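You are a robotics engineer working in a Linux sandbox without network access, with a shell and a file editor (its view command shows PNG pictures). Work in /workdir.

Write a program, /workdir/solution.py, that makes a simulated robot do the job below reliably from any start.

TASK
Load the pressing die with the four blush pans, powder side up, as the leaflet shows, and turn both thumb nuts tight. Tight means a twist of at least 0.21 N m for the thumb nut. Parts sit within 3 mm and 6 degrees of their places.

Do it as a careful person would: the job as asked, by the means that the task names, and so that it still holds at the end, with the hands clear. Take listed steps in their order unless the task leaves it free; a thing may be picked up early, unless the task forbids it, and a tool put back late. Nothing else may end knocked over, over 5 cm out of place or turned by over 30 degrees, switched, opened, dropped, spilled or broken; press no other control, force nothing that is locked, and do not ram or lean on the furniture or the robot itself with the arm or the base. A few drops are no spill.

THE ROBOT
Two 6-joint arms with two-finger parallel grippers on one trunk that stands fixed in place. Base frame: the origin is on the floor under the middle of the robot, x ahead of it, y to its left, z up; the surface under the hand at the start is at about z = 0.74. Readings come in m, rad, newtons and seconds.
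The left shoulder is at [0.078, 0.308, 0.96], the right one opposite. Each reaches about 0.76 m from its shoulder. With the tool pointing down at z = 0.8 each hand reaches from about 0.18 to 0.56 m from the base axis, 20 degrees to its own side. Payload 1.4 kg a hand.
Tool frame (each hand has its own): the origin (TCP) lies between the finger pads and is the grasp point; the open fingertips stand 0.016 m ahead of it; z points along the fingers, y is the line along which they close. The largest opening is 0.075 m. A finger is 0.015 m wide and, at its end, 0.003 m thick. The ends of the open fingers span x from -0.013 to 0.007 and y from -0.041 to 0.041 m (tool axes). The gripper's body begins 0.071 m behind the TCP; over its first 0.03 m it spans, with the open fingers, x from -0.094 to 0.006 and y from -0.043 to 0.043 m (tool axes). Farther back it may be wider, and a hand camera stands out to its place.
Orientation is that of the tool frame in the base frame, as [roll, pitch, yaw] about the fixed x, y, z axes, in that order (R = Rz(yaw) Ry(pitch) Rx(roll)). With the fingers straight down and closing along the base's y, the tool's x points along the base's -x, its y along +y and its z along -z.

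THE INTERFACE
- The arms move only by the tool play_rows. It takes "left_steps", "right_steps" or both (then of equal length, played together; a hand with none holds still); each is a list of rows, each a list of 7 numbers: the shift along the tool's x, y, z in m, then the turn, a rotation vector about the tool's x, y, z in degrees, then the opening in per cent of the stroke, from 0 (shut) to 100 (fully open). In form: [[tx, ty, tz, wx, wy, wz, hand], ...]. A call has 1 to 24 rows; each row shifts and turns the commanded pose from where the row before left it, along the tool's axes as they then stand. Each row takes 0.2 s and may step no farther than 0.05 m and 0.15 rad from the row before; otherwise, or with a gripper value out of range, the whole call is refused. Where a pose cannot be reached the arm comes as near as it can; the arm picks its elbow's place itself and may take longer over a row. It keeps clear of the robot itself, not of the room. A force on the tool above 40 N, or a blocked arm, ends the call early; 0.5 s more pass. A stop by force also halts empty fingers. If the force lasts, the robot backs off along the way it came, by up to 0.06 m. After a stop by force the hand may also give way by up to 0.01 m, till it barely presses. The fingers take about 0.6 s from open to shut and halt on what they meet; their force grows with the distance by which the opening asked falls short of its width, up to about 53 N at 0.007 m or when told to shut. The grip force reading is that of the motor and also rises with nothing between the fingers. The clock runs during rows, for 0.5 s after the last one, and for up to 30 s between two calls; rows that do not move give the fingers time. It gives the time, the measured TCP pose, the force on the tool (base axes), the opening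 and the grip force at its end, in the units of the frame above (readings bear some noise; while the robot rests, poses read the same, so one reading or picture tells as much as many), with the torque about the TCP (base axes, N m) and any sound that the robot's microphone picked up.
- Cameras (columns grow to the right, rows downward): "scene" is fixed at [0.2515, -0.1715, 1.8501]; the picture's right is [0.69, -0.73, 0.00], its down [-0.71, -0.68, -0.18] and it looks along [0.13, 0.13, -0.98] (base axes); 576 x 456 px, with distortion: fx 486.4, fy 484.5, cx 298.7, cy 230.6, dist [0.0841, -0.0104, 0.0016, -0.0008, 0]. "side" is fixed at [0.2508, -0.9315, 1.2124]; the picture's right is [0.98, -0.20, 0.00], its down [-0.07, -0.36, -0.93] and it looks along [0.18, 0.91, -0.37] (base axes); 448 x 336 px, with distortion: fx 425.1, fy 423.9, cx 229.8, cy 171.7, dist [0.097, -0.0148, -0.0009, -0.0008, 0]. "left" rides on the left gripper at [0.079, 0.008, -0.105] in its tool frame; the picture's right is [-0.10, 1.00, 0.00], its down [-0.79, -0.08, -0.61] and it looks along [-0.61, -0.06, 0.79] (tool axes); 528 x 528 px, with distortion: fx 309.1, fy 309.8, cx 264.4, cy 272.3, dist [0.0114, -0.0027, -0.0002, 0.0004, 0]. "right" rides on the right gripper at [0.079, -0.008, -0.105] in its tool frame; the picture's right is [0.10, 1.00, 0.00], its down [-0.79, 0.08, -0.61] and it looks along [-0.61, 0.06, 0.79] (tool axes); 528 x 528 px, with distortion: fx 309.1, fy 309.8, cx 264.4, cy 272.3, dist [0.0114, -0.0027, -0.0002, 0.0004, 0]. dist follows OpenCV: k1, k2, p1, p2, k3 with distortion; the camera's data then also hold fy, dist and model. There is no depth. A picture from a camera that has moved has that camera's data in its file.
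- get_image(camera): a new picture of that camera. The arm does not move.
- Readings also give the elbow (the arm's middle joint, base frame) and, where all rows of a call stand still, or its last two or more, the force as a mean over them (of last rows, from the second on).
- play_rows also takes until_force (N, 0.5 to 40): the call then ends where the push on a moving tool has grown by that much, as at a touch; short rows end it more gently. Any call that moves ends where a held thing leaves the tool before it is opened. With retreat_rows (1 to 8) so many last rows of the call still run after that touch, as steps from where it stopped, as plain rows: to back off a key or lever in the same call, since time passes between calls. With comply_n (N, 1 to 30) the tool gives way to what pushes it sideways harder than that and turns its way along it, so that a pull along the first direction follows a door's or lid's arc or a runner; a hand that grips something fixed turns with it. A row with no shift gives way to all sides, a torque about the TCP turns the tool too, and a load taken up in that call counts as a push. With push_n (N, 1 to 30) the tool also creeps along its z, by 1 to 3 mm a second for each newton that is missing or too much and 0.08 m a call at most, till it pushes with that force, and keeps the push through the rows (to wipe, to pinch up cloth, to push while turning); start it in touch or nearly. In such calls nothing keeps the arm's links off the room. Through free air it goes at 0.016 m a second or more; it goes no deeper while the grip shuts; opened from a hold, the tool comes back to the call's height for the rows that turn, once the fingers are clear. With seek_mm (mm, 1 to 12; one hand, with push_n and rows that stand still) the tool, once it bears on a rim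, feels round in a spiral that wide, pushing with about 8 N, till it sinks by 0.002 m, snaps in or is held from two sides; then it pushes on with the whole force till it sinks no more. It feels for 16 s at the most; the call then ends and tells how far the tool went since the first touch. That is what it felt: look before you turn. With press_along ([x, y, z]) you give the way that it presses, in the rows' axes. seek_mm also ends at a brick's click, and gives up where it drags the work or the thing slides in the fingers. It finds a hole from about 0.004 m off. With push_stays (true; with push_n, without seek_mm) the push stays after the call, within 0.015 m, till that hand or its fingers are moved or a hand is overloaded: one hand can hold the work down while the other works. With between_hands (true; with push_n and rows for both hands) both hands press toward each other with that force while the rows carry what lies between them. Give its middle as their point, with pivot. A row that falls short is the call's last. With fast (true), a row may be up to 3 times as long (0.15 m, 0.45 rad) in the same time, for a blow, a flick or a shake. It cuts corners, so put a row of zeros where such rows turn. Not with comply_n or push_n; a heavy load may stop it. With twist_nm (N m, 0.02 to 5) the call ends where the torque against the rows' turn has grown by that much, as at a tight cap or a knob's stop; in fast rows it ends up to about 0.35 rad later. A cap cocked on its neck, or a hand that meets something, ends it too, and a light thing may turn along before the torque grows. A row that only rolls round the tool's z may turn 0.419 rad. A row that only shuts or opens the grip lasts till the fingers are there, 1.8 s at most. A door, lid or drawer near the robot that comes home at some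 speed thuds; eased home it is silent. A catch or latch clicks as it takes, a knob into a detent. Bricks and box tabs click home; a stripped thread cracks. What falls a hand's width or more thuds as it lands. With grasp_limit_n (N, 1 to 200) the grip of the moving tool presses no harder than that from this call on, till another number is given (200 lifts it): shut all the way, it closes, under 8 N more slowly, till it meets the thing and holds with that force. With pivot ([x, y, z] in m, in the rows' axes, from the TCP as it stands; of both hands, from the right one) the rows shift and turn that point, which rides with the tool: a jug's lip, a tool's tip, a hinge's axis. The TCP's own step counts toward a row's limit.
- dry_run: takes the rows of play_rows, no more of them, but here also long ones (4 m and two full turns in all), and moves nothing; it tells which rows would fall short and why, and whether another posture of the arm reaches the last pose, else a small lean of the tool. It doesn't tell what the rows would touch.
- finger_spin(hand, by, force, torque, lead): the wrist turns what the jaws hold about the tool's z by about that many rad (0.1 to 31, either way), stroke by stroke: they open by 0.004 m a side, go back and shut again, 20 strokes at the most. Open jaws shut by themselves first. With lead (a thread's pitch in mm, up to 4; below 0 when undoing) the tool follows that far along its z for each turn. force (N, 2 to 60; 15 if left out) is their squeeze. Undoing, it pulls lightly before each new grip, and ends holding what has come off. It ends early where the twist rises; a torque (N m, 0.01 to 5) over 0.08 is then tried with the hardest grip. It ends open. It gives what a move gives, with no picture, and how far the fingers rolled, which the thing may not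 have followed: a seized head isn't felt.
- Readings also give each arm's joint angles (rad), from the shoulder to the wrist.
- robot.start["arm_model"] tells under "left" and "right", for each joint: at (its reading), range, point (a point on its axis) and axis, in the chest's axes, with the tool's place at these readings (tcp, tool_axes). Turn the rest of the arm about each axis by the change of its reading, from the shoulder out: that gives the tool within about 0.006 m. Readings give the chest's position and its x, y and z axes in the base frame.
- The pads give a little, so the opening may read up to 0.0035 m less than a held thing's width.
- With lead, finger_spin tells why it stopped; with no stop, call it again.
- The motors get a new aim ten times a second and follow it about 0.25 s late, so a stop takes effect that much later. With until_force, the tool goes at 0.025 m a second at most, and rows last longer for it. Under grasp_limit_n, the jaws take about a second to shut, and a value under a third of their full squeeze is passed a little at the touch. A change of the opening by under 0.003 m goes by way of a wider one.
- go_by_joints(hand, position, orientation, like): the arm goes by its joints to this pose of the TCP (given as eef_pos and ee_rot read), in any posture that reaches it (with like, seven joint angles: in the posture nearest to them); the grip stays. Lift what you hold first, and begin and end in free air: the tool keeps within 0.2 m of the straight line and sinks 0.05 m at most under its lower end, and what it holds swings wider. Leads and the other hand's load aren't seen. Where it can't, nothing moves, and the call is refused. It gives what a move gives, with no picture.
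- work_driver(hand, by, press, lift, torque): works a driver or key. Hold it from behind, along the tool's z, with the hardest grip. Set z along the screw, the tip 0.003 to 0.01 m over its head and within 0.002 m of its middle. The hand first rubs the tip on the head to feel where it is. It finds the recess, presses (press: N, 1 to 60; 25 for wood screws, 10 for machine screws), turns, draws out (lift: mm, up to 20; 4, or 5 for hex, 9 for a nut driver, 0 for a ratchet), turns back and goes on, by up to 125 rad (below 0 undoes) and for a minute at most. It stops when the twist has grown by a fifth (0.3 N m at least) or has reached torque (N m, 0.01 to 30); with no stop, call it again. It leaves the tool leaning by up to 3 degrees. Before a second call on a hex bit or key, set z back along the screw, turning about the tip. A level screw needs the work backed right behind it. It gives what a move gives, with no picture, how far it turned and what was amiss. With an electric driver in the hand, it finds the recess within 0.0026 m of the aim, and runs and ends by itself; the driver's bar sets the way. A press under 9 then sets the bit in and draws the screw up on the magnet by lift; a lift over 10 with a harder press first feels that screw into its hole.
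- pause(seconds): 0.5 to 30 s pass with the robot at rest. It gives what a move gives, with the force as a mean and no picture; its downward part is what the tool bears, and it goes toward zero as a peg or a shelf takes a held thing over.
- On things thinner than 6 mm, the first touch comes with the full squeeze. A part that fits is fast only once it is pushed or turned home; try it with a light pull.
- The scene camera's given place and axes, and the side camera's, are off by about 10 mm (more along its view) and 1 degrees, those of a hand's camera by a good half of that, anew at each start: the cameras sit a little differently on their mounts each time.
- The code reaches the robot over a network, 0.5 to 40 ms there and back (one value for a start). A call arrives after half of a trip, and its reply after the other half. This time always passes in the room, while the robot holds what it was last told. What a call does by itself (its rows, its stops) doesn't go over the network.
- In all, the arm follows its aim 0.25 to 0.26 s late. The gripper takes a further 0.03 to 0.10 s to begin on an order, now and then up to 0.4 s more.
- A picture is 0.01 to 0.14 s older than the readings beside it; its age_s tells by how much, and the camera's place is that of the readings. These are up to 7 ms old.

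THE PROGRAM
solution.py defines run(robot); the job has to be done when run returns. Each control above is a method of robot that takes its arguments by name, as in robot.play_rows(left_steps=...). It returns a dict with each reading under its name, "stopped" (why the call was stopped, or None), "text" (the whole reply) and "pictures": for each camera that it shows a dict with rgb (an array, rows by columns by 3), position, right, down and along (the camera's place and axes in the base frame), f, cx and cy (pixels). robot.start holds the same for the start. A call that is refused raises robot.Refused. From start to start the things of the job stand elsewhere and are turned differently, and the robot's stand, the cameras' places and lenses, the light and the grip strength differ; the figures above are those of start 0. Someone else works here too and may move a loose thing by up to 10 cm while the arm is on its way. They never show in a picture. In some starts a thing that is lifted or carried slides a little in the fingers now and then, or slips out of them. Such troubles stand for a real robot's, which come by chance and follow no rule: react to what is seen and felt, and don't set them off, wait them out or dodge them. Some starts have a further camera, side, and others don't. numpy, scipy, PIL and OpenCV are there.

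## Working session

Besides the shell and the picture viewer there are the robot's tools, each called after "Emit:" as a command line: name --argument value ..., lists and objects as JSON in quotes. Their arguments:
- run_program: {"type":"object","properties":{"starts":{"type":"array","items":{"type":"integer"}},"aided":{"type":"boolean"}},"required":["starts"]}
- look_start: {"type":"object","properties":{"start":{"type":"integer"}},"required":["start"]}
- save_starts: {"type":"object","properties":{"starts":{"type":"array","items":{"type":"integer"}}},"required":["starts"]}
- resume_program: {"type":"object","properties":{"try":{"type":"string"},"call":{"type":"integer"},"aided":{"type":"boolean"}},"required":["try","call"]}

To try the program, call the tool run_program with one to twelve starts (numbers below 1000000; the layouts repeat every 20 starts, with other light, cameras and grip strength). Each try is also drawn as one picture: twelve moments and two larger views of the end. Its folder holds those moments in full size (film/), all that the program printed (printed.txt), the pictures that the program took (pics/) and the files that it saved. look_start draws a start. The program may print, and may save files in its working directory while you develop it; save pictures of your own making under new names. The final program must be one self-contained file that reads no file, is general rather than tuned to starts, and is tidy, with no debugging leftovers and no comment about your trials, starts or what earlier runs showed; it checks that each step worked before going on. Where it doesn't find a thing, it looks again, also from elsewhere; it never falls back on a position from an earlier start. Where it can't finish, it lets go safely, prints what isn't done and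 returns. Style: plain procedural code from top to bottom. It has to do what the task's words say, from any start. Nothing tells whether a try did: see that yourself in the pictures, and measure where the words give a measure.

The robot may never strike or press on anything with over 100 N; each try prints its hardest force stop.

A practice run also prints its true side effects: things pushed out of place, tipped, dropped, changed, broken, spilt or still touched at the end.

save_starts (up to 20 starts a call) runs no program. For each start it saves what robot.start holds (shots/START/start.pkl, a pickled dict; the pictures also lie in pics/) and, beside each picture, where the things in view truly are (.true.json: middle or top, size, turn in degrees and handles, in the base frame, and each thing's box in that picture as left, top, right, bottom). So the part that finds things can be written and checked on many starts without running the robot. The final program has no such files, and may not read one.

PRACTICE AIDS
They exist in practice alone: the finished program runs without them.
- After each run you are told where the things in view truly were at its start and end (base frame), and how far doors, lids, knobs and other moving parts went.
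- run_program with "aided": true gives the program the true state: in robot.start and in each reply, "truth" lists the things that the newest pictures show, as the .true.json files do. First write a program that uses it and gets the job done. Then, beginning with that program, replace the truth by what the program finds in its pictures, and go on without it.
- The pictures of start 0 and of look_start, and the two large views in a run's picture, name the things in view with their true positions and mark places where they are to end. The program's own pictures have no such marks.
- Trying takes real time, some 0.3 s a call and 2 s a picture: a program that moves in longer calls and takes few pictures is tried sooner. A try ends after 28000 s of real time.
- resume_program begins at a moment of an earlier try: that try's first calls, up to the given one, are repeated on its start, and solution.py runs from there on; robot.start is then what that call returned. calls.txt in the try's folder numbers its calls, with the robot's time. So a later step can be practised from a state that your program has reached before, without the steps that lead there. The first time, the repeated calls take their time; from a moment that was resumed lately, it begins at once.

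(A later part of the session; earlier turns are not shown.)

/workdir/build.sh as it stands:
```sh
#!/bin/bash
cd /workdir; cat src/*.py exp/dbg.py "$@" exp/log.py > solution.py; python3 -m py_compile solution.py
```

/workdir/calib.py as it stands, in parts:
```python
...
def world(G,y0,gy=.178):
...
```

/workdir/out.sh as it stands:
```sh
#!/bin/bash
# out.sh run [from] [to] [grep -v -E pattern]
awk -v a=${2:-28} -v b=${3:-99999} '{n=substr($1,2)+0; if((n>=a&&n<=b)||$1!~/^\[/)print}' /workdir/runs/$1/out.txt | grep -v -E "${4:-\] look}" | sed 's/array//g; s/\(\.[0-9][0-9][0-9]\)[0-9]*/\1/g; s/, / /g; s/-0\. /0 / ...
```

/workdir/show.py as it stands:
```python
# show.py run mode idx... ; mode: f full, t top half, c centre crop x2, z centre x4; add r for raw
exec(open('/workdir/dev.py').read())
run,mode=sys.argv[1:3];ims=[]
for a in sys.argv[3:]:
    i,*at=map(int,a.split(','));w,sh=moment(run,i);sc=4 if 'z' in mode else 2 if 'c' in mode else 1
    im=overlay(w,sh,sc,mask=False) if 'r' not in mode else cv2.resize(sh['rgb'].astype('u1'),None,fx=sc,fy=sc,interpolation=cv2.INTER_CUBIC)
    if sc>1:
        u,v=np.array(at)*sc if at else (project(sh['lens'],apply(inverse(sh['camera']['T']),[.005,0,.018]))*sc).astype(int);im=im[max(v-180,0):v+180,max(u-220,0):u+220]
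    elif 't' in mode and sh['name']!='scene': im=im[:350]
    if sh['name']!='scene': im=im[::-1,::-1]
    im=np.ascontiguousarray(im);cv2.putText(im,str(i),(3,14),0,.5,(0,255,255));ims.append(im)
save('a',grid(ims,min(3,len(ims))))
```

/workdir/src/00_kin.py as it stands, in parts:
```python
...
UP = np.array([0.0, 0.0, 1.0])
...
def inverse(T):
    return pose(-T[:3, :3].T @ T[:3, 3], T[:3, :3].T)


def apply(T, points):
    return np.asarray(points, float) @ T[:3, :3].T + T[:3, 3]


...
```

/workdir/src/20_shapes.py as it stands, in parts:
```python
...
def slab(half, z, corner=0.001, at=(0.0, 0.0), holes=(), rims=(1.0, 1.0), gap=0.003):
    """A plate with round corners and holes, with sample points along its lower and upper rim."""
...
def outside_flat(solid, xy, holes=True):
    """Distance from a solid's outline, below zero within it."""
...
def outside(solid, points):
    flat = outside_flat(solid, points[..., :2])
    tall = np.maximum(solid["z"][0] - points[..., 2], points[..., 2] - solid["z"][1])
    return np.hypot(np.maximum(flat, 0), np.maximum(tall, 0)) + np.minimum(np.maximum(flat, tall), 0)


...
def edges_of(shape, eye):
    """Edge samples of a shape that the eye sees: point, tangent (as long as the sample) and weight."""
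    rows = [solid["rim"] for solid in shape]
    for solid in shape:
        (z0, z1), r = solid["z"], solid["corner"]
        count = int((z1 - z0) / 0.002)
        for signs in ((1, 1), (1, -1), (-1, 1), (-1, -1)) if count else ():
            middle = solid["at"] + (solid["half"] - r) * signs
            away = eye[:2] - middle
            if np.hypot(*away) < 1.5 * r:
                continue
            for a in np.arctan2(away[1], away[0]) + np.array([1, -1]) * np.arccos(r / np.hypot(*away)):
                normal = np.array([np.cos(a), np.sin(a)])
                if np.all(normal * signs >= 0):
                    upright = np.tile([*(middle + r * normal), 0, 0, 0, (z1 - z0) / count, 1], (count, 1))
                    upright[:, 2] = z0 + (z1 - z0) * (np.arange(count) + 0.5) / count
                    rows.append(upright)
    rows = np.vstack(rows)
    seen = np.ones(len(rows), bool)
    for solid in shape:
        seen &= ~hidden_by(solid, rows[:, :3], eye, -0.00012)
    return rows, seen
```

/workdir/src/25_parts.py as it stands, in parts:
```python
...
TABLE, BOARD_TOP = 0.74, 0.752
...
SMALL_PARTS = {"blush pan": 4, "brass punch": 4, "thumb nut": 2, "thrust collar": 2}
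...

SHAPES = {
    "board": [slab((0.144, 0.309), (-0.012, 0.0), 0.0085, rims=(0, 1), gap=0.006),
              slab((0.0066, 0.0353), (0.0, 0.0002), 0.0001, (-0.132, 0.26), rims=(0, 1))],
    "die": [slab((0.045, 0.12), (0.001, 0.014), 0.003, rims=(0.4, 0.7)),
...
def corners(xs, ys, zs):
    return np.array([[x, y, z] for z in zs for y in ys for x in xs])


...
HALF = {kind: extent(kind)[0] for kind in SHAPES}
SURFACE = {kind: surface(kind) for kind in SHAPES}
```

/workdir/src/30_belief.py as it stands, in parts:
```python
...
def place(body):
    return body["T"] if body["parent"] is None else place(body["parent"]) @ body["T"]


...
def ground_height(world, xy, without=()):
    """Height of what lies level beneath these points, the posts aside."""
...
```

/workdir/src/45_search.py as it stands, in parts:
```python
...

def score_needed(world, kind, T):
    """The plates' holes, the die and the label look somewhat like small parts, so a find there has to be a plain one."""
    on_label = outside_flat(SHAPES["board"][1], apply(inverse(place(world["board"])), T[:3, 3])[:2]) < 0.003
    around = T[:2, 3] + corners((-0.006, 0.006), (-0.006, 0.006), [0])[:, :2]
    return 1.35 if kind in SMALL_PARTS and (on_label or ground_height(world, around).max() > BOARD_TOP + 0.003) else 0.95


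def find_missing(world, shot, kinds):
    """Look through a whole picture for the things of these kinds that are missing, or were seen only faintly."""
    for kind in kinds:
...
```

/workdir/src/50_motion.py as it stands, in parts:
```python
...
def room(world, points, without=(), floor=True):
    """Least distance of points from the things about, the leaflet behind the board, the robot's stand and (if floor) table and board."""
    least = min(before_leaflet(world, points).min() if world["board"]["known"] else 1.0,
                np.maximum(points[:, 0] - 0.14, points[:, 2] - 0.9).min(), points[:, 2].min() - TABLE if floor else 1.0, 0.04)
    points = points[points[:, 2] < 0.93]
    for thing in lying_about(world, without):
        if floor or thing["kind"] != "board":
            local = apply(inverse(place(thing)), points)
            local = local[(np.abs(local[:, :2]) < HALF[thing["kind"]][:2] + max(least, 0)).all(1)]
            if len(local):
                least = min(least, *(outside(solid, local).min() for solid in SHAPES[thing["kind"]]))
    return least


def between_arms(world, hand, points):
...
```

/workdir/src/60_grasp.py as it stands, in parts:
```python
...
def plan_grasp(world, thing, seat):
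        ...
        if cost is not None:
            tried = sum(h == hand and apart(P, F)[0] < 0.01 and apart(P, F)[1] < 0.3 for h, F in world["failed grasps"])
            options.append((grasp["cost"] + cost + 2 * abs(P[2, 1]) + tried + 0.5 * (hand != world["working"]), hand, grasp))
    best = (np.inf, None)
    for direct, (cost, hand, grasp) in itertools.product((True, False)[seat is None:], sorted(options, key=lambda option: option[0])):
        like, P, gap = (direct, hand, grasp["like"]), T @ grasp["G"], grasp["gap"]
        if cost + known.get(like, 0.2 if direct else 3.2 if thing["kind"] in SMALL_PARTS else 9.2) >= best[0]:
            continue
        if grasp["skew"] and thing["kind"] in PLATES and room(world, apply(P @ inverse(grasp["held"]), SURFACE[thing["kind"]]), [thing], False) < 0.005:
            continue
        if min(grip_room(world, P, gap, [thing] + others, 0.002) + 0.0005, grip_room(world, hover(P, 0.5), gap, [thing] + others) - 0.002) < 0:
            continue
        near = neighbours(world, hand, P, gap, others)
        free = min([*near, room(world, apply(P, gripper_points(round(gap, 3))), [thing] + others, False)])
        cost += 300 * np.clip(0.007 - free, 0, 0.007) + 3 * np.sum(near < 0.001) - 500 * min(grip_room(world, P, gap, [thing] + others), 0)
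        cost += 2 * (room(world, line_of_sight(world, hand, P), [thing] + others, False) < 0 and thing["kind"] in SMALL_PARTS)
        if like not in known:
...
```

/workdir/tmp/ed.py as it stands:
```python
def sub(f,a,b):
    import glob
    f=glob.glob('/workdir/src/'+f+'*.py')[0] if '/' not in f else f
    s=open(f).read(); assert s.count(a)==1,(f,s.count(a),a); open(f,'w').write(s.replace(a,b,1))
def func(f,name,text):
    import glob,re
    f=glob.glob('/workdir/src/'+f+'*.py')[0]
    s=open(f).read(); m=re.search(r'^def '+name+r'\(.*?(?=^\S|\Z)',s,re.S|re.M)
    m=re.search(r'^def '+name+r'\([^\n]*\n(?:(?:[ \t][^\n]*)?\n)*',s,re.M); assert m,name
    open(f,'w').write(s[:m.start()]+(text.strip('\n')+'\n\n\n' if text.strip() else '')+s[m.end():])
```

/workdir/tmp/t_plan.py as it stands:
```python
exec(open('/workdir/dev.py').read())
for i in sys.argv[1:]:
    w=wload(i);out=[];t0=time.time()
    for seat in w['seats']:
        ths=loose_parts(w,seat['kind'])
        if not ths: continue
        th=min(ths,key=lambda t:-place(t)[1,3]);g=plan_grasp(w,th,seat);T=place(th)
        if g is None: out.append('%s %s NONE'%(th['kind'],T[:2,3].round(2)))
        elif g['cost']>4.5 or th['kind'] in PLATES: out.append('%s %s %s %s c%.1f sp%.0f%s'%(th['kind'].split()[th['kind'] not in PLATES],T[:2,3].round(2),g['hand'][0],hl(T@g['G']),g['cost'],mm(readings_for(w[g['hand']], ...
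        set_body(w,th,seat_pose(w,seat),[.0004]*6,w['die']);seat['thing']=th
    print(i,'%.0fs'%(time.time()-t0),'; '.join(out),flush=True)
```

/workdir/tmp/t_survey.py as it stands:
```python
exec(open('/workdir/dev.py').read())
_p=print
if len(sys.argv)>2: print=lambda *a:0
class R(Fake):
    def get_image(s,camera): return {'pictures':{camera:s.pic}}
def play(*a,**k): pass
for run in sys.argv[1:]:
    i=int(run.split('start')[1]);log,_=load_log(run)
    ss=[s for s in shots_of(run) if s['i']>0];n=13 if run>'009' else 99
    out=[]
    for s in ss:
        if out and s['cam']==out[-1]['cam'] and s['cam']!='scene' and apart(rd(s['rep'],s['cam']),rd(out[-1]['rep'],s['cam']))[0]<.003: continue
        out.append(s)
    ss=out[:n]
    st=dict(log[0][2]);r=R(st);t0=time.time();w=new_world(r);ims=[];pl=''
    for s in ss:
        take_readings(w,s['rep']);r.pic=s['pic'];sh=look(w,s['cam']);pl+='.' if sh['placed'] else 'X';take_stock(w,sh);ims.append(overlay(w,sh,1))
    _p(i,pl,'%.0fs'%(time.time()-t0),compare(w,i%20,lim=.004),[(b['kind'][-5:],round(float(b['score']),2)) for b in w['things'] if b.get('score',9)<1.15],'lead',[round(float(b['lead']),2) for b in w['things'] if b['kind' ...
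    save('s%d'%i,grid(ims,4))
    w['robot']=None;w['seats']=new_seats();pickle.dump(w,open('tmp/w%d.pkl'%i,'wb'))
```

View /workdir/tmp/a.png

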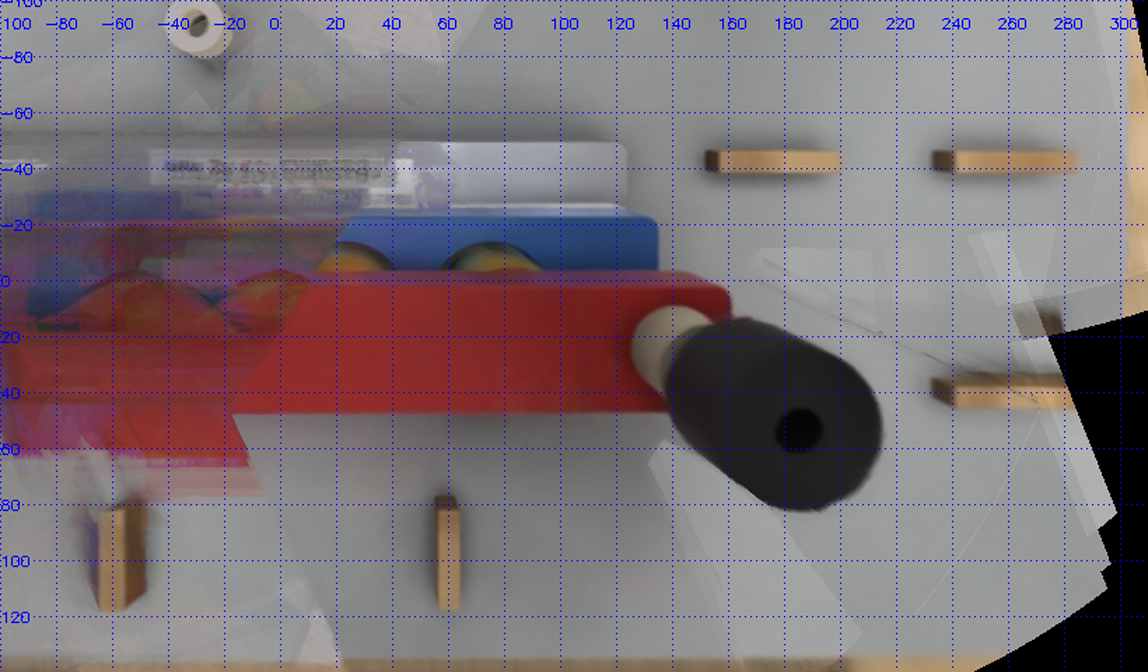

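```bash
cd /workdir && export OMP_NUM_THREADS=1 && python3 - <<'E'
exec(open('tmp/ed.py').read())
sub('25','''(-0.132, 0.26), rims=(0, 1))],''','''(-0.132, 0.26), rims=(0, 1))] + RAILS,''')
sub('25','''SHAPES = {''','''# The wooden rails of the board, on which the plates are laid out.
RAILS = ([slab((0.018, 0.004), (0.0, 0.008), 0.0, (0.1, y), rims=(0, 0)) for y in (-0.06, 0.06)]
         + [slab((0.004, 0.022), (0.0, 0.008), 0.0, (x, y), rims=(0, 0)) for x in (-0.042, 0.042) for y in (0.178, 0.262)])
SHAPES = {''')
sub('20','if count else ():','if count and r else ():')
sub('50','''        if floor or thing["kind"] != "board":
            local = apply(inverse(place(thing)), points)
            local = local[(np.abs(local[:, :2]) < HALF[thing["kind"]][:2] + max(least, 0)).all(1)]
            if len(local):
                least = min(least, *(outside(solid, local).min() for solid in SHAPES[thing["kind"]]))
''','''        local = apply(inverse(place(thing)), points)
        local = local[(np.abs(local[:, :2]) < HALF[thing["kind"]][:2] + max(least, 0)).all(1)]
        for solid in SHAPES[thing["kind"]] if floor or thing["kind"] != "board" else RAILS:
            low = local[local[:, 2] < solid["z"][1] + max(least, 0)]
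            if len(low):
                least = min(least, outside(solid, low).min())
''')
func('45','score_needed','''
def score_needed(world, kind, T):
    """The plates' holes, the die, the label and the rails look somewhat like small parts, so a find there has to be a plain one."""
    xy = apply(inverse(place(world["board"])), T[:3, 3])[:2]
    around = T[:2, 3] + corners((-0.006, 0.006), (-0.006, 0.006), [0])[:, :2]
    if kind in SMALL_PARTS and (outside_flat(SHAPES["board"][1], xy) < 0.003 or ground_height(world, around).max() > BOARD_TOP + 0.003):
        return 1.35
    return 1.2 if kind in SMALL_PARTS and min(outside_flat(rail, xy) for rail in RAILS) < 0.008 else 0.95
''')
sub('60','''room(world, apply(P @ inverse(grasp["held"]), SURFACE[thing["kind"]]), [thing], False) < 0.005''','''room(world, apply(P @ inverse(grasp["held"]), SURFACE[thing["kind"]]) + 0.008 * UP, [thing]) < 0.005''')
E
(python3 tmp/t_plan.py 60 61 > tmp/o1.txt 2>&1 &) ; python3 tmp/t_plan.py 68 66 ; python3 tmp/t_survey.py 026_start78; cat tmp/o1.txt; ./build.sh
```

```text
68 30s nest [0.55 0.25] l h-90 l36 b0 c2.5 sp25 k0 y0; guide [0.55 0.17] l h0 l45 b0 c4.2 sp157 k0 y0; punch [ 0.73 -0.26] r h-12 l48 b0 c6.7 sp8 k0 y0; pressure [ 0.65 -0.01] r h90 l30 b-27 c6.9 sp16 k0 y-38
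66 29s nest [0.55 0.25] l h-90 l36 b0 c2.3 sp32 k0 y0; pan [ 0.75 -0.26] r h3 l50 b0 c16.6 sp-3 k0 y0; guide [0.55 0.17] l h0 l45 b0 c4.1 sp161 k0 y0; pressure [ 0.65 -0.01] l h-90 l24 b27 c7.3 sp7 k0 y38
found nest plate 1.72 [554. 308. 767.] [-0. -0.  1.]
found guide plate 1.56 [547. 401. 747.] [-0.  0.  1.]
found pressure bar 1.57 [651.  44. 766.] [ 0. -0.  1.]
found tray 1.35 [ 486. -427.  758.] [ 0. -0.  1.]
found blush pan 1.87 [ 506. -194.  757.] [-0.  0.  1.]
found blush pan 1.86 [ 508. -269.  757.] [-0.  0.  1.]
found blush pan 1.52 [ 376. -187.  745.] [-0. -0.  1.]
found blush pan 1.48 [341. 111. 745.] [ 0. -0.  1.]
found brass punch 1.79 [ 629. -139.  765.] [ 0. -0.  1.]
found brass punch 1.74 [367. -99. 753.] [-0. -0.  1.]
found brass punch 1.67 [ 648. -260.  765.] [0. 0. 1.]
found brass punch 1.47 [454. -55. 765.] [0. 0. 1.]
found thumb nut 1.83 [ 362. -259.  749.] [-0.  0.  1.]
found thumb nut 1.29 [385.  35. 749.] [-0.  0.  1.]
found thrust collar 1.59 [459.  13. 757.] [-0. -0.  1.]
found thrust collar 1.42 [355. 208. 745.] [0. 0. 1.]
look right doubt 35.9 [('boa', 0.99), ('die', 0.87), ('nes', 0.96), ('gui', None), ('pre', 0.97)]
review blush pan 1.49 [ 506.1 -269.1  757. ] [ 0. -0.  1.] 0.25
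review blush pan 1.41 [ 503.5 -195.9  757. ] [-0.  0.  1.] 0.25
review brass punch 1.73 [453.4 -56.7 764.8] [0. 0. 1.] 0.23
review brass punch 1.71 [ 645.6 -261.6  764.9] [ 0. -0.  1.] 0.25
review brass punch 1.82 [ 627.6 -141.4  764.9] [ 0. -0.  1.] 0.25
review thrust collar 1.57 [459.4  11.2 757. ] [-0. -0.  1.] 0.0
look right doubt 4.7 [('boa', 0.94), ('die', 0.84), ('nes', 0.92), ('gui', 0.91), ('pre', 0.9)]
look right doubt 3.7 [('boa', 0.93), ('die', 0.81), ('nes', None), ('gui', None), ('pre', 0.98)]
review brass punch 1.74 [ 647.2 -260.5  764.9] [-0.  0.  1.] 0.25
look right doubt 4.0 [('boa', 1.0), ('die', 0.85), ('nes', None), ('gui', None), ('pre', 0.92)]
review thrust collar 1.7 [459.   11.3 757.2] [-0. -0.  1.] 0.0
look right doubt 3.5 [('boa', 0.86), ('die', 0.9), ('nes', 0.95), ('gui', 1.0), ('pre', 0.7)]
review blush pan 1.52 [339.2 108.8 745. ] [0. 0. 1.] 0.25
review blush pan 1.45 [ 376.8 -186.3  745.1] [-0. -0.  1.] 0.25
review brass punch 1.7 [ 367.4 -100.1  752.9] [0. 0. 1.] 0.23
review thumb nut 1.62 [384.2  32.8 750.2] [-0.03  0.02  1.  ] 0.25
review thumb nut 1.55 [ 363.  -259.2  748.5] [-0.  0.  1.] 0.25
look right doubt 3.8 [('boa', 0.78), ('die', 0.84), ('nes', None), ('gui', None), ('pre', 0.94)]
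look left doubt 22.1 [('boa', 0.89), ('die', 0.86), ('nes', 0.86), ('gui', 0.97), ('pre', 0.99)]
look left doubt 4.2 [('boa', 0.98), ('die', 0.9), ('nes', 0.8), ('gui', 0.83), ('pre', 0.99)]
look left doubt 3.1 [('boa', 0.87), ('die', 0.77), ('nes', 0.72), ('gui', 0.86), ('pre', 0.97)]
look left doubt 3.6 [('boa', 1.0), ('die', 0.77), ('nes', 0.95), ('gui', 0.95), ('pre', 0.89)]
look left doubt 3.2 [('boa', 0.94), ('die', 0.9), ('nes', 0.85), ('gui', 1.0), ('pre', None)]
review thrust collar 1.53 [353.2 203.3 745. ] [-0.  0.  1.] 0.0
look left doubt 3.5 [('boa', 0.89), ('die', 0.85), ('nes', 0.86), ('gui', 0.97), ('pre', 0.87)]
78 ............. 15s [] [] lead []
60 28s nest [0.55 0.2 ] l h-90 l45 b0 c4.0 sp13 k0 y0; guide [0.55 0.12] l h0 l45 b8 c5.8 sp124 k0 y19; punch [ 0.64 -0.4 ] r h3 l36 b1 c10.9 sp15 k0 y0; pressure [ 0.65 -0.06] r h78 l45 b-21 c10.0 sp7 k-12 y-38
61 23s nest [0.55 0.3 ] l h-90 l30 b0 c2.3 sp25 k0 y0; guide [0.55 0.22] l h0 l24 b8 c3.4 sp79 k0 y0; pressure [0.65 0.04] l h-90 l24 b27 c5.4 sp8 k0 y0
```

Emit:
run_program --starts '[60,86,91,97]'

```text
start 60: the program ran to its end; ended at 1170 s after 500 calls; force stops 0; side effects: none; picture: runs/028_start60/film.png
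truly, at the start (base frame, m): nest plate middle [0.55, 0.202, 0.763], turned 0.0 degrees; guide plate middle [0.55, 0.118, 0.767], turned 0.0 degrees; pressure bar middle [0.65, -0.06, 0.766], turned -90.0 degrees; blush pan middle [0.317, -0.073, 0.745], turned -164.0 degrees; brass punch middle [0.386, -0.012, 0.753], turned 53.0 degrees; blush pan middle [0.506, -0.334, 0.757], turned -163.0 degrees; brass punch middle [0.449, -0.313, 0.765], turned -162.0 degrees; blush pan middle [0.281, -0.226, 0.745], turned -68.0 degrees; brass punch middle [0.457, -0.065, 0.765], turned 121.0 degrees; blush pan middle [0.293, -0.167, 0.745], turned -76.0 degrees; brass punch middle [0.64, -0.399, 0.756], turned -178.0 degrees; thrust collar middle [0.327, 0.062, 0.745], turned 31.0 degrees; thrust collar middle [0.668, -0.216, 0.757], turned -33.0 degrees; thumb nut middle [0.533, -0.281, 0.76], turned -18.0 degrees; thumb nut middle [0.463, -0.173, 0.76], turned -154.0 degrees; die base middle [0.545, -0.06, 0.797], turned -90.0 degrees
truly, at the end (base frame, m): nest plate middle [0.544, -0.06, 0.777], turned 90.0 degrees; guide plate middle [0.545, -0.059, 0.787], turned -90.0 degrees; pressure bar middle [0.632, -0.042, 0.766], turned -99.0 degrees; blush pan middle [0.544, 0.003, 0.779], turned -154.0 degrees; brass punch middle [0.545, 0.003, 0.797], turned 102.0 degrees; blush pan middle [0.545, -0.123, 0.779], turned 145.0 degrees; brass punch middle [0.545, -0.08, 0.797], turned -111.0 degrees; blush pan middle [0.545, -0.081, 0.779], turned -77.0 degrees; brass punch middle [0.545, -0.038, 0.797], turned 131.0 degrees; blush pan middle [0.545, -0.039, 0.779], turned -86.0 degrees; brass punch middle [0.545, -0.122, 0.797], turned 32.0 degrees; thrust collar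 middle [0.327, 0.062, 0.745], turned 31.0 degrees; thrust collar middle [0.668, -0.216, 0.757], turned -33.0 degrees; thumb nut middle [0.533, -0.281, 0.76], turned -18.0 degrees; thumb nut middle [0.463, -0.173, 0.76], turned -154.0 degrees; pink face cloth middle [0.256, -0.765, 0.761], its own corners [[0.233, -0.676, 0.743], [0.288, -0.769, 0.743], [0.258, -0.873, 0.743], [0.162, -0.722, 0.743]], 33% lying open
[500] Not done: 1 x pressure bar not in place; 2 x thrust collar not in place; 2 x thumb nut not in place cpu 420

start 86: the program ran to its end; ended at 1300 s after 754 calls; force stops 0; side effects: none; picture: runs/028_start86/film.png
truly, at the start (base frame, m): nest plate middle [0.55, 0.252, 0.763], turned 0.0 degrees; guide plate middle [0.55, 0.168, 0.767], turned 0.0 degrees; pressure bar middle [0.65, -0.01, 0.766], turned -90.0 degrees; blush pan middle [0.447, -0.055, 0.757], turned 169.0 degrees; brass punch middle [0.437, 0.007, 0.765], turned 76.0 degrees; blush pan middle [0.75, -0.266, 0.745], turned 82.0 degrees; brass punch middle [0.542, -0.31, 0.765], turned 72.0 degrees; blush pan middle [0.441, -0.203, 0.757], turned -147.0 degrees; brass punch middle [0.495, -0.243, 0.765], turned 77.0 degrees; blush pan middle [0.481, -0.332, 0.751], turned 67.0 degrees; brass punch middle [0.653, -0.293, 0.765], turned 37.0 degrees; thrust collar middle [0.367, -0.015, 0.745], turned -109.0 degrees; thrust collar middle [0.362, 0.149, 0.745], turned 127.0 degrees; thumb nut middle [0.391, -0.335, 0.748], turned -168.0 degrees; thumb nut middle [0.374, -0.153, 0.748], turned -121.0 degrees; pink face cloth middle [0.256, -0.715, 0.761], its own corners [[0.233, -0.626, 0.743], [0.288, -0.719, 0.743], [0.258, -0.823, 0.743], [0.162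, -0.672, 0.743]], 33% lying open
truly, at the end (base frame, m): nest plate middle [0.545, -0.009, 0.777], turned 90.0 degrees; guide plate middle [0.545, -0.009, 0.787], turned -90.0 degrees; pressure bar middle [0.546, -0.01, 0.816], turned -90.0 degrees; blush pan middle [0.546, 0.053, 0.779], turned -111.0 degrees; brass punch middle [0.545, 0.012, 0.797], turned 55.0 degrees; blush pan middle [0.545, -0.031, 0.779], turned 102.0 degrees; brass punch middle [0.545, -0.073, 0.797], turned 73.0 degrees; blush pan middle [0.546, 0.011, 0.779], turned -126.0 degrees; brass punch middle [0.545, -0.03, 0.797], turned 116.0 degrees; blush pan middle [0.545, -0.072, 0.779], turned 121.0 degrees; brass punch middle [0.545, 0.054, 0.797], turned 135.0 degrees; thrust collar middle [0.545, -0.108, 0.827], turned -142.0 degrees; thrust collar middle [0.545, 0.088, 0.827], turned 128.0 degrees; thumb nut middle [0.545, -0.108, 0.84], turned -60.0 degrees; thumb nut middle [0.545, 0.088, 0.84], turned -33.0 degrees; pink face cloth middle [0.256, -0.715, 0.761], its own corners [[0.233, -0.626, 0.743], [0.288, -0.719, 0.743], [0.258, -0.823, 0.743], [0.162, -0.672, 0.743]], 33% lying open
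[754] The die is loaded; the nuts held 0.36 and 0.69 N m. cpu 98

start 91: the program ran to its end; ended at 1597 s after 854 calls; force stops 0; side effects: none; picture: runs/028_start91/film.png
truly, at the start (base frame, m): nest plate middle [0.55, 0.252, 0.763], turned 0.0 degrees; guide plate middle [0.55, 0.168, 0.767], turned 0.0 degrees; pressure bar middle [0.65, -0.01, 0.766], turned -90.0 degrees; blush pan middle [0.418, -0.311, 0.757], turned -166.0 degrees; brass punch middle [0.373, -0.116, 0.757], turned 86.0 degrees; blush pan middle [0.311, -0.175, 0.745], turned -137.0 degrees; brass punch middle [0.622, -0.17, 0.765], turned 68.0 degrees; blush pan middle [0.423, -0.039, 0.757], turned -169.0 degrees; brass punch middle [0.602, -0.315, 0.765], turned -3.0 degrees; blush pan middle [0.651, -0.325, 0.754], turned -11.0 degrees; brass punch middle [0.482, -0.171, 0.765], turned 128.0 degrees; thrust collar middle [0.329, -0.066, 0.745], turned -143.0 degrees; thrust collar middle [0.408, -0.183, 0.757], turned 154.0 degrees; thumb nut middle [0.362, -0.238, 0.748], turned -39.0 degrees; thumb nut middle [0.486, -0.343, 0.748], turned 145.0 degrees; black sock tray middle [0.485, -0.475, 0.757], turned -90.0 degrees
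truly, at the end (base frame, m): nest plate middle [0.545, -0.01, 0.777], turned 90.0 degrees; guide plate middle [0.545, -0.01, 0.787], turned -90.0 degrees; pressure bar middle [0.546, -0.01, 0.816], turned -90.0 degrees; blush pan middle [0.545, -0.03, 0.779], turned -127.0 degrees; brass punch middle [0.545, -0.03, 0.797], turned 11.0 degrees; blush pan middle [0.545, 0.011, 0.779], turned -125.0 degrees; brass punch middle [0.545, 0.054, 0.797], turned 91.0 degrees; blush pan middle [0.545, 0.053, 0.779], turned -175.0 degrees; brass punch middle [0.545, -0.073, 0.797], turned -3.0 degrees; blush pan middle [0.545, -0.072, 0.779], turned -12.0 degrees; brass punch middle [0.545, 0.011, 0.797], turned 158.0 degrees; thrust collar middle [0.546, 0.088, 0.827], turned -46.0 degrees; thrust collar middle [0.544, -0.108, 0.827], turned 163.0 degrees; thumb nut middle [0.545, 0.088, 0.84], turned -70.0 degrees; thumb nut middle [0.545, -0.108, 0.84], turned -45.0 degrees; pink face cloth middle [0.256, -0.715, 0.761], its own corners [[0.233, -0.626, 0.743], [0.288, -0.719, 0.743], [0.258, -0.823, 0.743], [0.162, -0.672, 0.743]], 33% lying open
[854] The die is loaded; the nuts held 0.41 and 0.40 N m. cpu 174

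start 97: the program ran to its end; ended at 860 s after 446 calls; force stops 0; side effects: none; picture: runs/028_start97/film.png
truly, at the start (base frame, m): nest plate middle [0.55, 0.252, 0.763], turned 0.0 degrees; guide plate middle [0.55, 0.168, 0.767], turned 0.0 degrees; pressure bar middle [0.65, -0.01, 0.766], turned -90.0 degrees; blush pan middle [0.46, -0.059, 0.757], turned 135.0 degrees; brass punch middle [0.459, 0.081, 0.765], turned 57.0 degrees; blush pan middle [0.339, -0.061, 0.745], turned 103.0 degrees; brass punch middle [0.458, -0.244, 0.765], turned -167.0 degrees; blush pan middle [0.673, -0.307, 0.757], turned -120.0 degrees; brass punch middle [0.668, -0.21, 0.765], turned 93.0 degrees; blush pan middle [0.284, -0.18, 0.745], turned 130.0 degrees; brass punch middle [0.36, -0.189, 0.753], turned 36.0 degrees; thrust collar middle [0.408, 0.049, 0.757], turned 125.0 degrees; thrust collar middle [0.456, -0.171, 0.757], turned -65.0 degrees; thumb nut middle [0.389, -0.295, 0.748], turned 100.0 degrees; thumb nut middle [0.491, -0.314, 0.76], turned 93.0 degrees; pink face cloth middle [0.256, -0.715, 0.761], its own corners [[0.233, -0.626, 0.743], [0.288, -0.719, 0.743], [0.258, -0.823, 0.743], [0.162, -0.672, 0.743]], 33% lying open
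truly, at the end (base frame, m): nest plate middle [0.546, -0.009, 0.777], turned 90.0 degrees; guide plate middle [0.546, -0.009, 0.787], turned -90.0 degrees; pressure bar middle [0.674, -0.016, 0.764], turned -104.0 degrees; blush pan middle [0.547, 0.054, 0.779], turned 146.0 degrees; brass punch middle [0.546, 0.055, 0.797], turned 99.0 degrees; blush pan middle [0.546, 0.012, 0.779], turned 95.0 degrees; brass punch middle [0.546, -0.072, 0.797], turned 171.0 degrees; blush pan middle [0.547, -0.072, 0.779], turned -161.0 degrees; brass punch middle [0.546, -0.029, 0.797], turned 124.0 degrees; blush pan middle [0.546, -0.03, 0.779], turned 112.0 degrees; brass punch middle [0.546, 0.013, 0.797], turned 35.0 degrees; thrust collar middle [0.409, 0.049, 0.757], turned 125.0 degrees; thrust collar middle [0.457, -0.171, 0.757], turned -65.0 degrees; thumb nut middle [0.389, -0.295, 0.748], turned 100.0 degrees; thumb nut middle [0.492, -0.314, 0.76], turned 93.0 degrees; pink face cloth middle [0.256, -0.715, 0.761], its own corners [[0.233, -0.626, 0.743], [0.288, -0.719, 0.743], [0.258, -0.823, 0.743], [0.162, -0.672, 0.743]], 33% lying open
[446] Not done: 1 x pressure bar not in place; 2 x thrust collar not in place; 2 x thumb nut not in place cpu 278
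```

```bash
cd /workdir; for r in 60 86 91 97; do python3 ev.py 028_start$r; done
```

```text
028_start60 28 pick nest L [.55 .201 .764] h-90 l45 b0 cost 3.2; ok; 60 blpa; 64 found collar 1.2 [327 61 745.] [ - 1.]; ok; 85 blpa; ok; 106 blpa; ok; 124 blpa; ok; 145 pick guide L [.551 .116 .767] h0 l45 b8 cost 5.4; 158 put down [.529 .121 .822] [.575 -.003 .818 ] h0 l45 b8; 162 SOUND heard: thud; 165 review guide .7 [569.9 114.7 768.3] [-  1.] .0; 165 search guide [.529 .120 .752 ]; 167 found guide 1.6 [549 115 767.] [-  1.]; 167 pick guide L [.549 .115 .768] h0 l45 b8 cost 5.1; ok; 197 brpu; ok; 222 brpu; ok; 246 brpu; ok; 275 pick punch R [.643 -.403 .756] h3 l36 b1 cost 10.3; 290 put down [.301 -.082 .756] [-.977 -.209  ] h-78 l-41 b0; 297 pick punch L [.3 -.08 .757] h-168 l-24 b0 cost 9.4; 312 put down [.361 -.042 .757] [.225 -.256 .939] h-49 l47 b1; 318 brpu; ok; 343 pick bar R [.653 -.063 .765] h84 l45 b-22 cost 10.4; 353 load off 8.2 share .74 .600 [ -.2 -.3 .9 - -.4] gap 31.5; 355 load off 2.2 share .21 .300 [-  .1 - -.2 -.1] gap 31.3; 357 load off 4.0 share .20 .300 [-   - - .] gap 31.3; 359 load off 5.3 share .22 .300 [-   - - .] gap 31.3; 361 load off 2.9 share .14 .300 [-   - - .] gap 31.3; 363 load off 2.3 share .09 .867 [-1.9 -1 2.1 6.5 103.7 13.7] gap 31.; 366 load off 4.4 share .14 .867 [- -   - .] gap 31.3; 366 put down [.659 -.061 .768] [.009 .091 .995] h84 l45 b-21; 371 pick bar R [.648 -.052 .765] h82 l42 b-21 cost 8.2; 385 load off 2.8 share .20 .778 [-1.7 .1 .5 13.2 90.9 6.1] gap 31.3; 387 load off 3.9 share .45 .778 [  -  - .] gap 31.3; 389 load off 1.2 share .17 .903 [-.7 -.4 - 18.4 56.3 3 ] gap 31.3; 391 load off 2.2 share .21 .903 [     .] gap 29.5; 393 load off 1.8 share .19 .903 [  -   .] gap 29.5; 395 load off 2.0 share .16 .903 [  -  - .] gap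 29.5;  ..... 018 .768] h-94 l45 b27 cost 9.4; 465 review bar .91 [633.5 -52.7 763.1] [- - 1.] .0; 469 review bar .65 [638.4 -46.2 765.2] [- - 1.] .0; 469 search bar [.633 -.051 .752 ]; 471 found bar 1.14 [633 -43 769.] [-  1.]; 471 pick bar L [.629 -.044 .771] h-95 l36 b27 cost 12.6; 477 review bar .46 [639.9 -35.7 765 ] [- - 1.] .0; 477 search bar [.634 -.040 .752 ]; 481 found bar 1.21 [631 -44 770.] [- - 1.]; 481 pick bar L [.629 -.044 .771] h-95 l45 b27 cost 12.9; 485 review bar .92 [633.4 -41.1 765.1] [- - 1.] .0; 485 found bar .95 [637 -29 763.] [  1.]; 489 review bar .6 [639.4 -19.4 768 ] [-  1.] .0; 489 search bar [.636 -.029 .752 ]; 491 found bar 1.24 [630 -44 770.] [-  1.]; 491 pick bar L [.628 -.044 .772] h-95 l42 b27 cost 12.9; 495 found bar 1.03 [635 -42 762.] [- - 1.]; 499 review bar .61 [634.8 -41.4 767.9] [- - 1.] .0; 500 Not done: 1 x bar not in place; 2 x collar not in place; 2 x nut
028_start86 28 nepl; ok; 60 blpa; ok; 117 blpa; ok; 141 in the way punch; 141 pick punch R [.656 -.294 .765] h1 l30 b0 cost 4.4; 156 put down [.342 .071 .753 ] [  1.] h53 l30 b1; 162 pick pan R [.751 -.266 .745] h3 l50 b0 cost 13.7; ok; 183 blpa; ok; 218 pick guide L [.555 .168 .767] h0 l45 b0 cost 4.1; ok; 259 brpu; ok; 282 brpu; ok; 303 brpu; ok; 327 brpu; ok; 355 pick bar R [.655 -.01 .765] h90 l45 b-22 cost 7.1; 367 load off 2.6 share .40 .804 [-.1 -.2 -.2 -.2 .5 .5] gap 31.5; 369 load off 5.7 share .73 .356 [-    -.1 -.1] gap 31.5; 371 load off 5.8 share .75 .356 [ -   - -.] gap 31.5; 373 load off 6.0 share .77 .779 [-.4 -1.2 .3 -22.9 -.4 6.5] gap 31.5; 383 seated? bar 1.7 .85 1.27; ok; 385 thco; 388 found collar 1.17 [367 150 745.] [-  1.]; ok; 408 thco; 411 found collar 1.5 [371 -14 745.] [- - 1.]; ok; 431 thnu; 525 thnu; 659 tightened .2 -.4; 697 stopped 4 L hand: the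 torque grew by the amount asked; the comma; 701 tightened .39 .1; 722 tightened .37 -.1; 735 tightened .36 -.5; 750 tightened .69 -.1; 754 The die is loaded; the nuts held .36 and .69 N m.
028_start91 28 nepl; ok; 65 blpa; 75 stopped 6 R hand: the held thing L the tool; the commanded pose ; 75 The pan slipped from the fingers.; 75 search pan [.411 -.049 .752 ]; 77 found pan 1.51 [413 -48 757.] [  1.]; 77 blpa; ok; 104 blpa; 106 review punch .27 [363.3 -111.6 752.9] [  1.] .01; 110 gripped gap .0 of 32.0 off [-8 -4.8 46.6] [.05 .03 .07]; 113 blpa; 115 found punch 1.4 [388 -177 756.] [-.13 .99 -.02]; 115 found collar 1.0 [412 -191 757.] [- - 1.]; 119 gripped gap .0 of 32.0 off [-1.2 -1.4 5.7] [.12 -.22 -.06]; 122 blpa; 124 found collar 1.44 [328 -68 745.] [- - 1.]; ok; 143 blpa; ok; 161 pick pan R [.65 -.329 .755] h-59 l4 b32 cost 3.5; ok; 187 pick guide L [.551 .166 .767] h0 l45 b0 cost 3.7; 199 stopped 6 L hand: the held thing L the tool; the commanded pose ; 199 The guide slipped from the fingers.; 199 search guide [.535 .166 .752 ]; 201 found guide 1.62 [536 170 767.] [-  1.]; 201 pick guide L [.536 .17 .768] h0 l45 b0 cost 3.3; 212 stopped 10 L hand: the held thing L the tool; the commanded pose; 212 The guide slipped from the fingers.; 212 search guide [.528 .144 .752 ]; 214 found guide 1.55 [512 171 767.] [- - 1.]; 214 pick guide L [.512 .171 .767] h0 l45 b0 cost 3.6; 227 put down [.497 .164 .816] [.519 -.002 .854] h0 l45 b0; 231 SOUND heard: thud; 234 review guide .86 [553.4 169.5 767.2] [.01 - 1 ] .0; 234 pick guide L [.553 .17 .767] h-1 l30 b8 cost 4.0; 236 found guide 1.34 [512 170 767.] [.01 - 1 ]; 236 pick guide L [.512 .17 .768] h-1 l45 b0 cost 3.5; ok; 296 brpu; 310 load off 1.5 share .22 .923 [3.8 .3 2.3 22.6 -19.9 35.6] gap 32.; ok; 321 brpu; ok; 351 pick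 punch L [.388 -.177 .756] h-82 l49 b15 cost 6.4; 365 stopped 24 L hand: the held thing L the tool; the commanded pose; 365 The punch slipped from the fingers.; 365 search punch [.351 .005 .752 ]; 367 found punch 1.58 [353 -45 753.] [  1.]; 367 brpu; ok; 396 brpu; ok; 420 pick bar R [.652 -.013 .766] h90 l24 b-27 cost 6.0; 464 low 3 4 [1.3 -.2 31.9]; 490 seated? bar 1.9 .95 .95; ok; 492 pick collar L [.329 -.068 .745] h-124 l24 b0 cost 3.0; ok; 520 thco; 523 review collar -.15 [334.1 -59.8 745 ] [- - 1.] .0; 523 search collar [.328 -.069 .752 ]; 525 found collar 1.31 [414 -192 757.] [- - 1.]; 525 thco; ok; 549 thnu; 634 thnu; 757 stopped 24 R hand: the torque grew by the amount asked; the comm; 759 tightened .29 -.2; 804 stopped 10 L hand: the torque grew by the amount asked; the comm; 807 tightened .33 -.4; 819 tightened .4 -.1; 836 tightened .41 -.8; 850 tightened .4 -.2; 854 The die is loaded; the nuts held .41 and .40 N m.
028_start97 28 nepl; ok; 66 blpa; ok; 87 blpa; ok; 109 blpa; ok; 129 blpa; ok; 151 pick guide L [.548 .166 .767] h0 l45 b0 cost 3.8; ok; 189 brpu; ok; 209 brpu; ok; 229 brpu; ok; 254 brpu; ok; 274 pick bar R [.649 -.013 .765] h90 l42 b-22 cost 5.0; 280 gripped gap .0 of 32.3 off [7.3 6.1 10.6] [-2.7 -2.56 6.61]; 283 pick bar R [.656 .002 .764] h78 l45 b-15 cost 7.9; 295 load off 6.5 share .46 .622 [-.2 -.3 -.3 1 .3 .2] gap 31.6; 297 load off .9 share .28 .622 [-.1  .1 .3 -.2 -.5] gap 29.3; 299 load off .9 share .23 .622 [-    - -.1] gap 29.3; 301 load off 1.5 share .27 .622 [ - - - - .] gap 29.3; 303 load off 3.4 share .29 .622 [ - - - - .] gap 29.3; 305 load off 3.5 share .27 .622 [ - - - - .] gap 29.3; 307 load off 3.3 share .26 .622 [ - - - - .] gap 29.3; 309 load off 3.7 share .26 .622 [ - - - - .] gap 29.3; 311 load off 4.1 share .29 .622 [ -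 - - - .] gap 29.3; 313 load off 3.7 share .24 .622 [ - - - - .] gap 29.3; 315 load off 3.2 share .32 .622 [ - - - - .] gap 29.3; 317 load off 2.9 share .26 .622 [ -  -  .] gap 29.3; 319 load off 3.0 share .27 .622 [ - - - - .] gap 29.3; 321 load off 2.6 share .28 .622 [ - - - - .] gap 29.3; 323 load off 2.9 share .30 .622 [ - - - - .] gap 29.3; 325 load off 3.1 share .26 .622 [ - - - - .] gap 29.3; 327 load off 3.2 share .26 .622 [ -  -  .] gap 29.3; 329 load off 2.7 share .28 .622 [ - - -  .] gap 29.3; 331 load off 2.9 share .29 .622 [ - - - - .] gap 29.3; 333 load off 2.9 share .28 .622 [ - - - - .] gap 29.3; 335 load off 3.0 share .27 .622 [ - - - - .] gap 29.3; 337 load off 2.9 share .29 .622 [ - - - - .] gap 29.3; 339 load off 3.2 share .32 .442 [   -  .] gap 29.3; 341 load off 3.1 share .26 .442 [ - - -  .] gap 29.3; 343 load off 2.9  ..... 672 -.019 .763] h79 l45 b-15 cost 6.2; 422 review bar .88 [673.2 -16.6 757.1] [  1.] .0; 424 review bar .72 [675.4 -22.4 760.6] [-.01 .01 1 ] .0; 424 search bar [.673 -.016 .752 ]; 426 found bar 1.36 [678 -21 757.] [-  1.]; 430 pick bar R [.676 -.022 .759] h79 l44 b-8 cost 10.7; 432 review bar .67 [672.4 -20.3 757.8] [  1.] .0; 432 search bar [.675 -.022 .752 ]; 434 found bar 1.35 [672 -19 763.] [-  1.]; 434 pick bar R [.672 -.019 .763] h78 l45 b-15 cost 6.2; 436 found bar .99 [672 -24 758.] [  1.]; 438 review bar .81 [665.7 -33.4 765.3] [  1.] .0; 438 search bar [.671 -.024 .752 ]; 440 found bar 1.36 [672 -20 763.] [-  1.]; 440 pick bar R [.672 -.02 .763] h78 l45 b-15 cost 6.4; 442 review bar .85 [671.7 -16.3 759.3] [- - 1.] .0; 442 found bar .98 [672 -24 758.] [  1.]; 444 review bar .74 [665.4 -34.1 765.4] [-  1.] .0; 446 Not done: 1 x bar not in place; 2 x collar not in place; 2 x nut
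```

```bash
cd /workdir && export OMP_NUM_THREADS=1; ./out.sh 028_start97 274 300 xxxx | cut -c1-130; python3 show.py 028_start97 f 276 278 283 291 295 297
```

```text
[274] look right doubt 1.8 ['boa' 1.0 'die' .77 'nes' .88 'gui' .77 'pre' .94]
[274] seated? brass punch .8 .86 1.12
[274] pick pressure bar right [.649 -.013 .765] h90 l42 b-22 cost 5.0
[276] look right doubt 2.5 ['boa' 1.0 'die' .63 'nes' .96 'gui' .83]
[278] look right doubt 1.6 ['boa' .93 'die' .52 'nes' .64 'gui' .82]
[280] gripped gap .0 of 32.3 off [7.3 6.1 10.6] [-2.7 -2.56 6.61]
[283] look right doubt 2.0 ['boa' .97 'die' .68 'nes' .95 'gui' .92]
[283] review pressure bar 1.5 [656 2.3 764 ] [0 .01 1 ] .0
[283] pick pressure bar right [.656 .002 .764] h78 l45 b-15 cost 7.9
[285] look right doubt 1.9 ['boa' .98 'die' .67 'nes' .85 'gui' .92]
[287] look right doubt 1.7 ['boa' .69 'die' .67 'nes' .75 'gui' .9]
[292] gripped gap 32.0 of 32.1 off [1.5 1 .9] [2.03 .59 1.23]
[295] look right doubt 2.0 ['boa' .81 'die' .57 'nes' .67 'gui' .9]
[295] load off 6.5 share .46 .622 [-.2 -.3 -.3 1 .3 .2] gap 31.6
[297] look right doubt 2.2 ['boa' 1.0 'die' .63 'nes' None 'gui' .68]
[297] load off .9 share .28 .622 [-.1 0 .1 .3 -.2 -.5] gap 29.3
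[299] look right doubt 1.5 ['boa' 1.0 'die' .74 'nes' None 'gui' .69]
[299] load off .9 share .23 .622 [0 0 0 0 0 -.1] gap 29.3
[299] line [-.5 -1.4 36.7] .01
```

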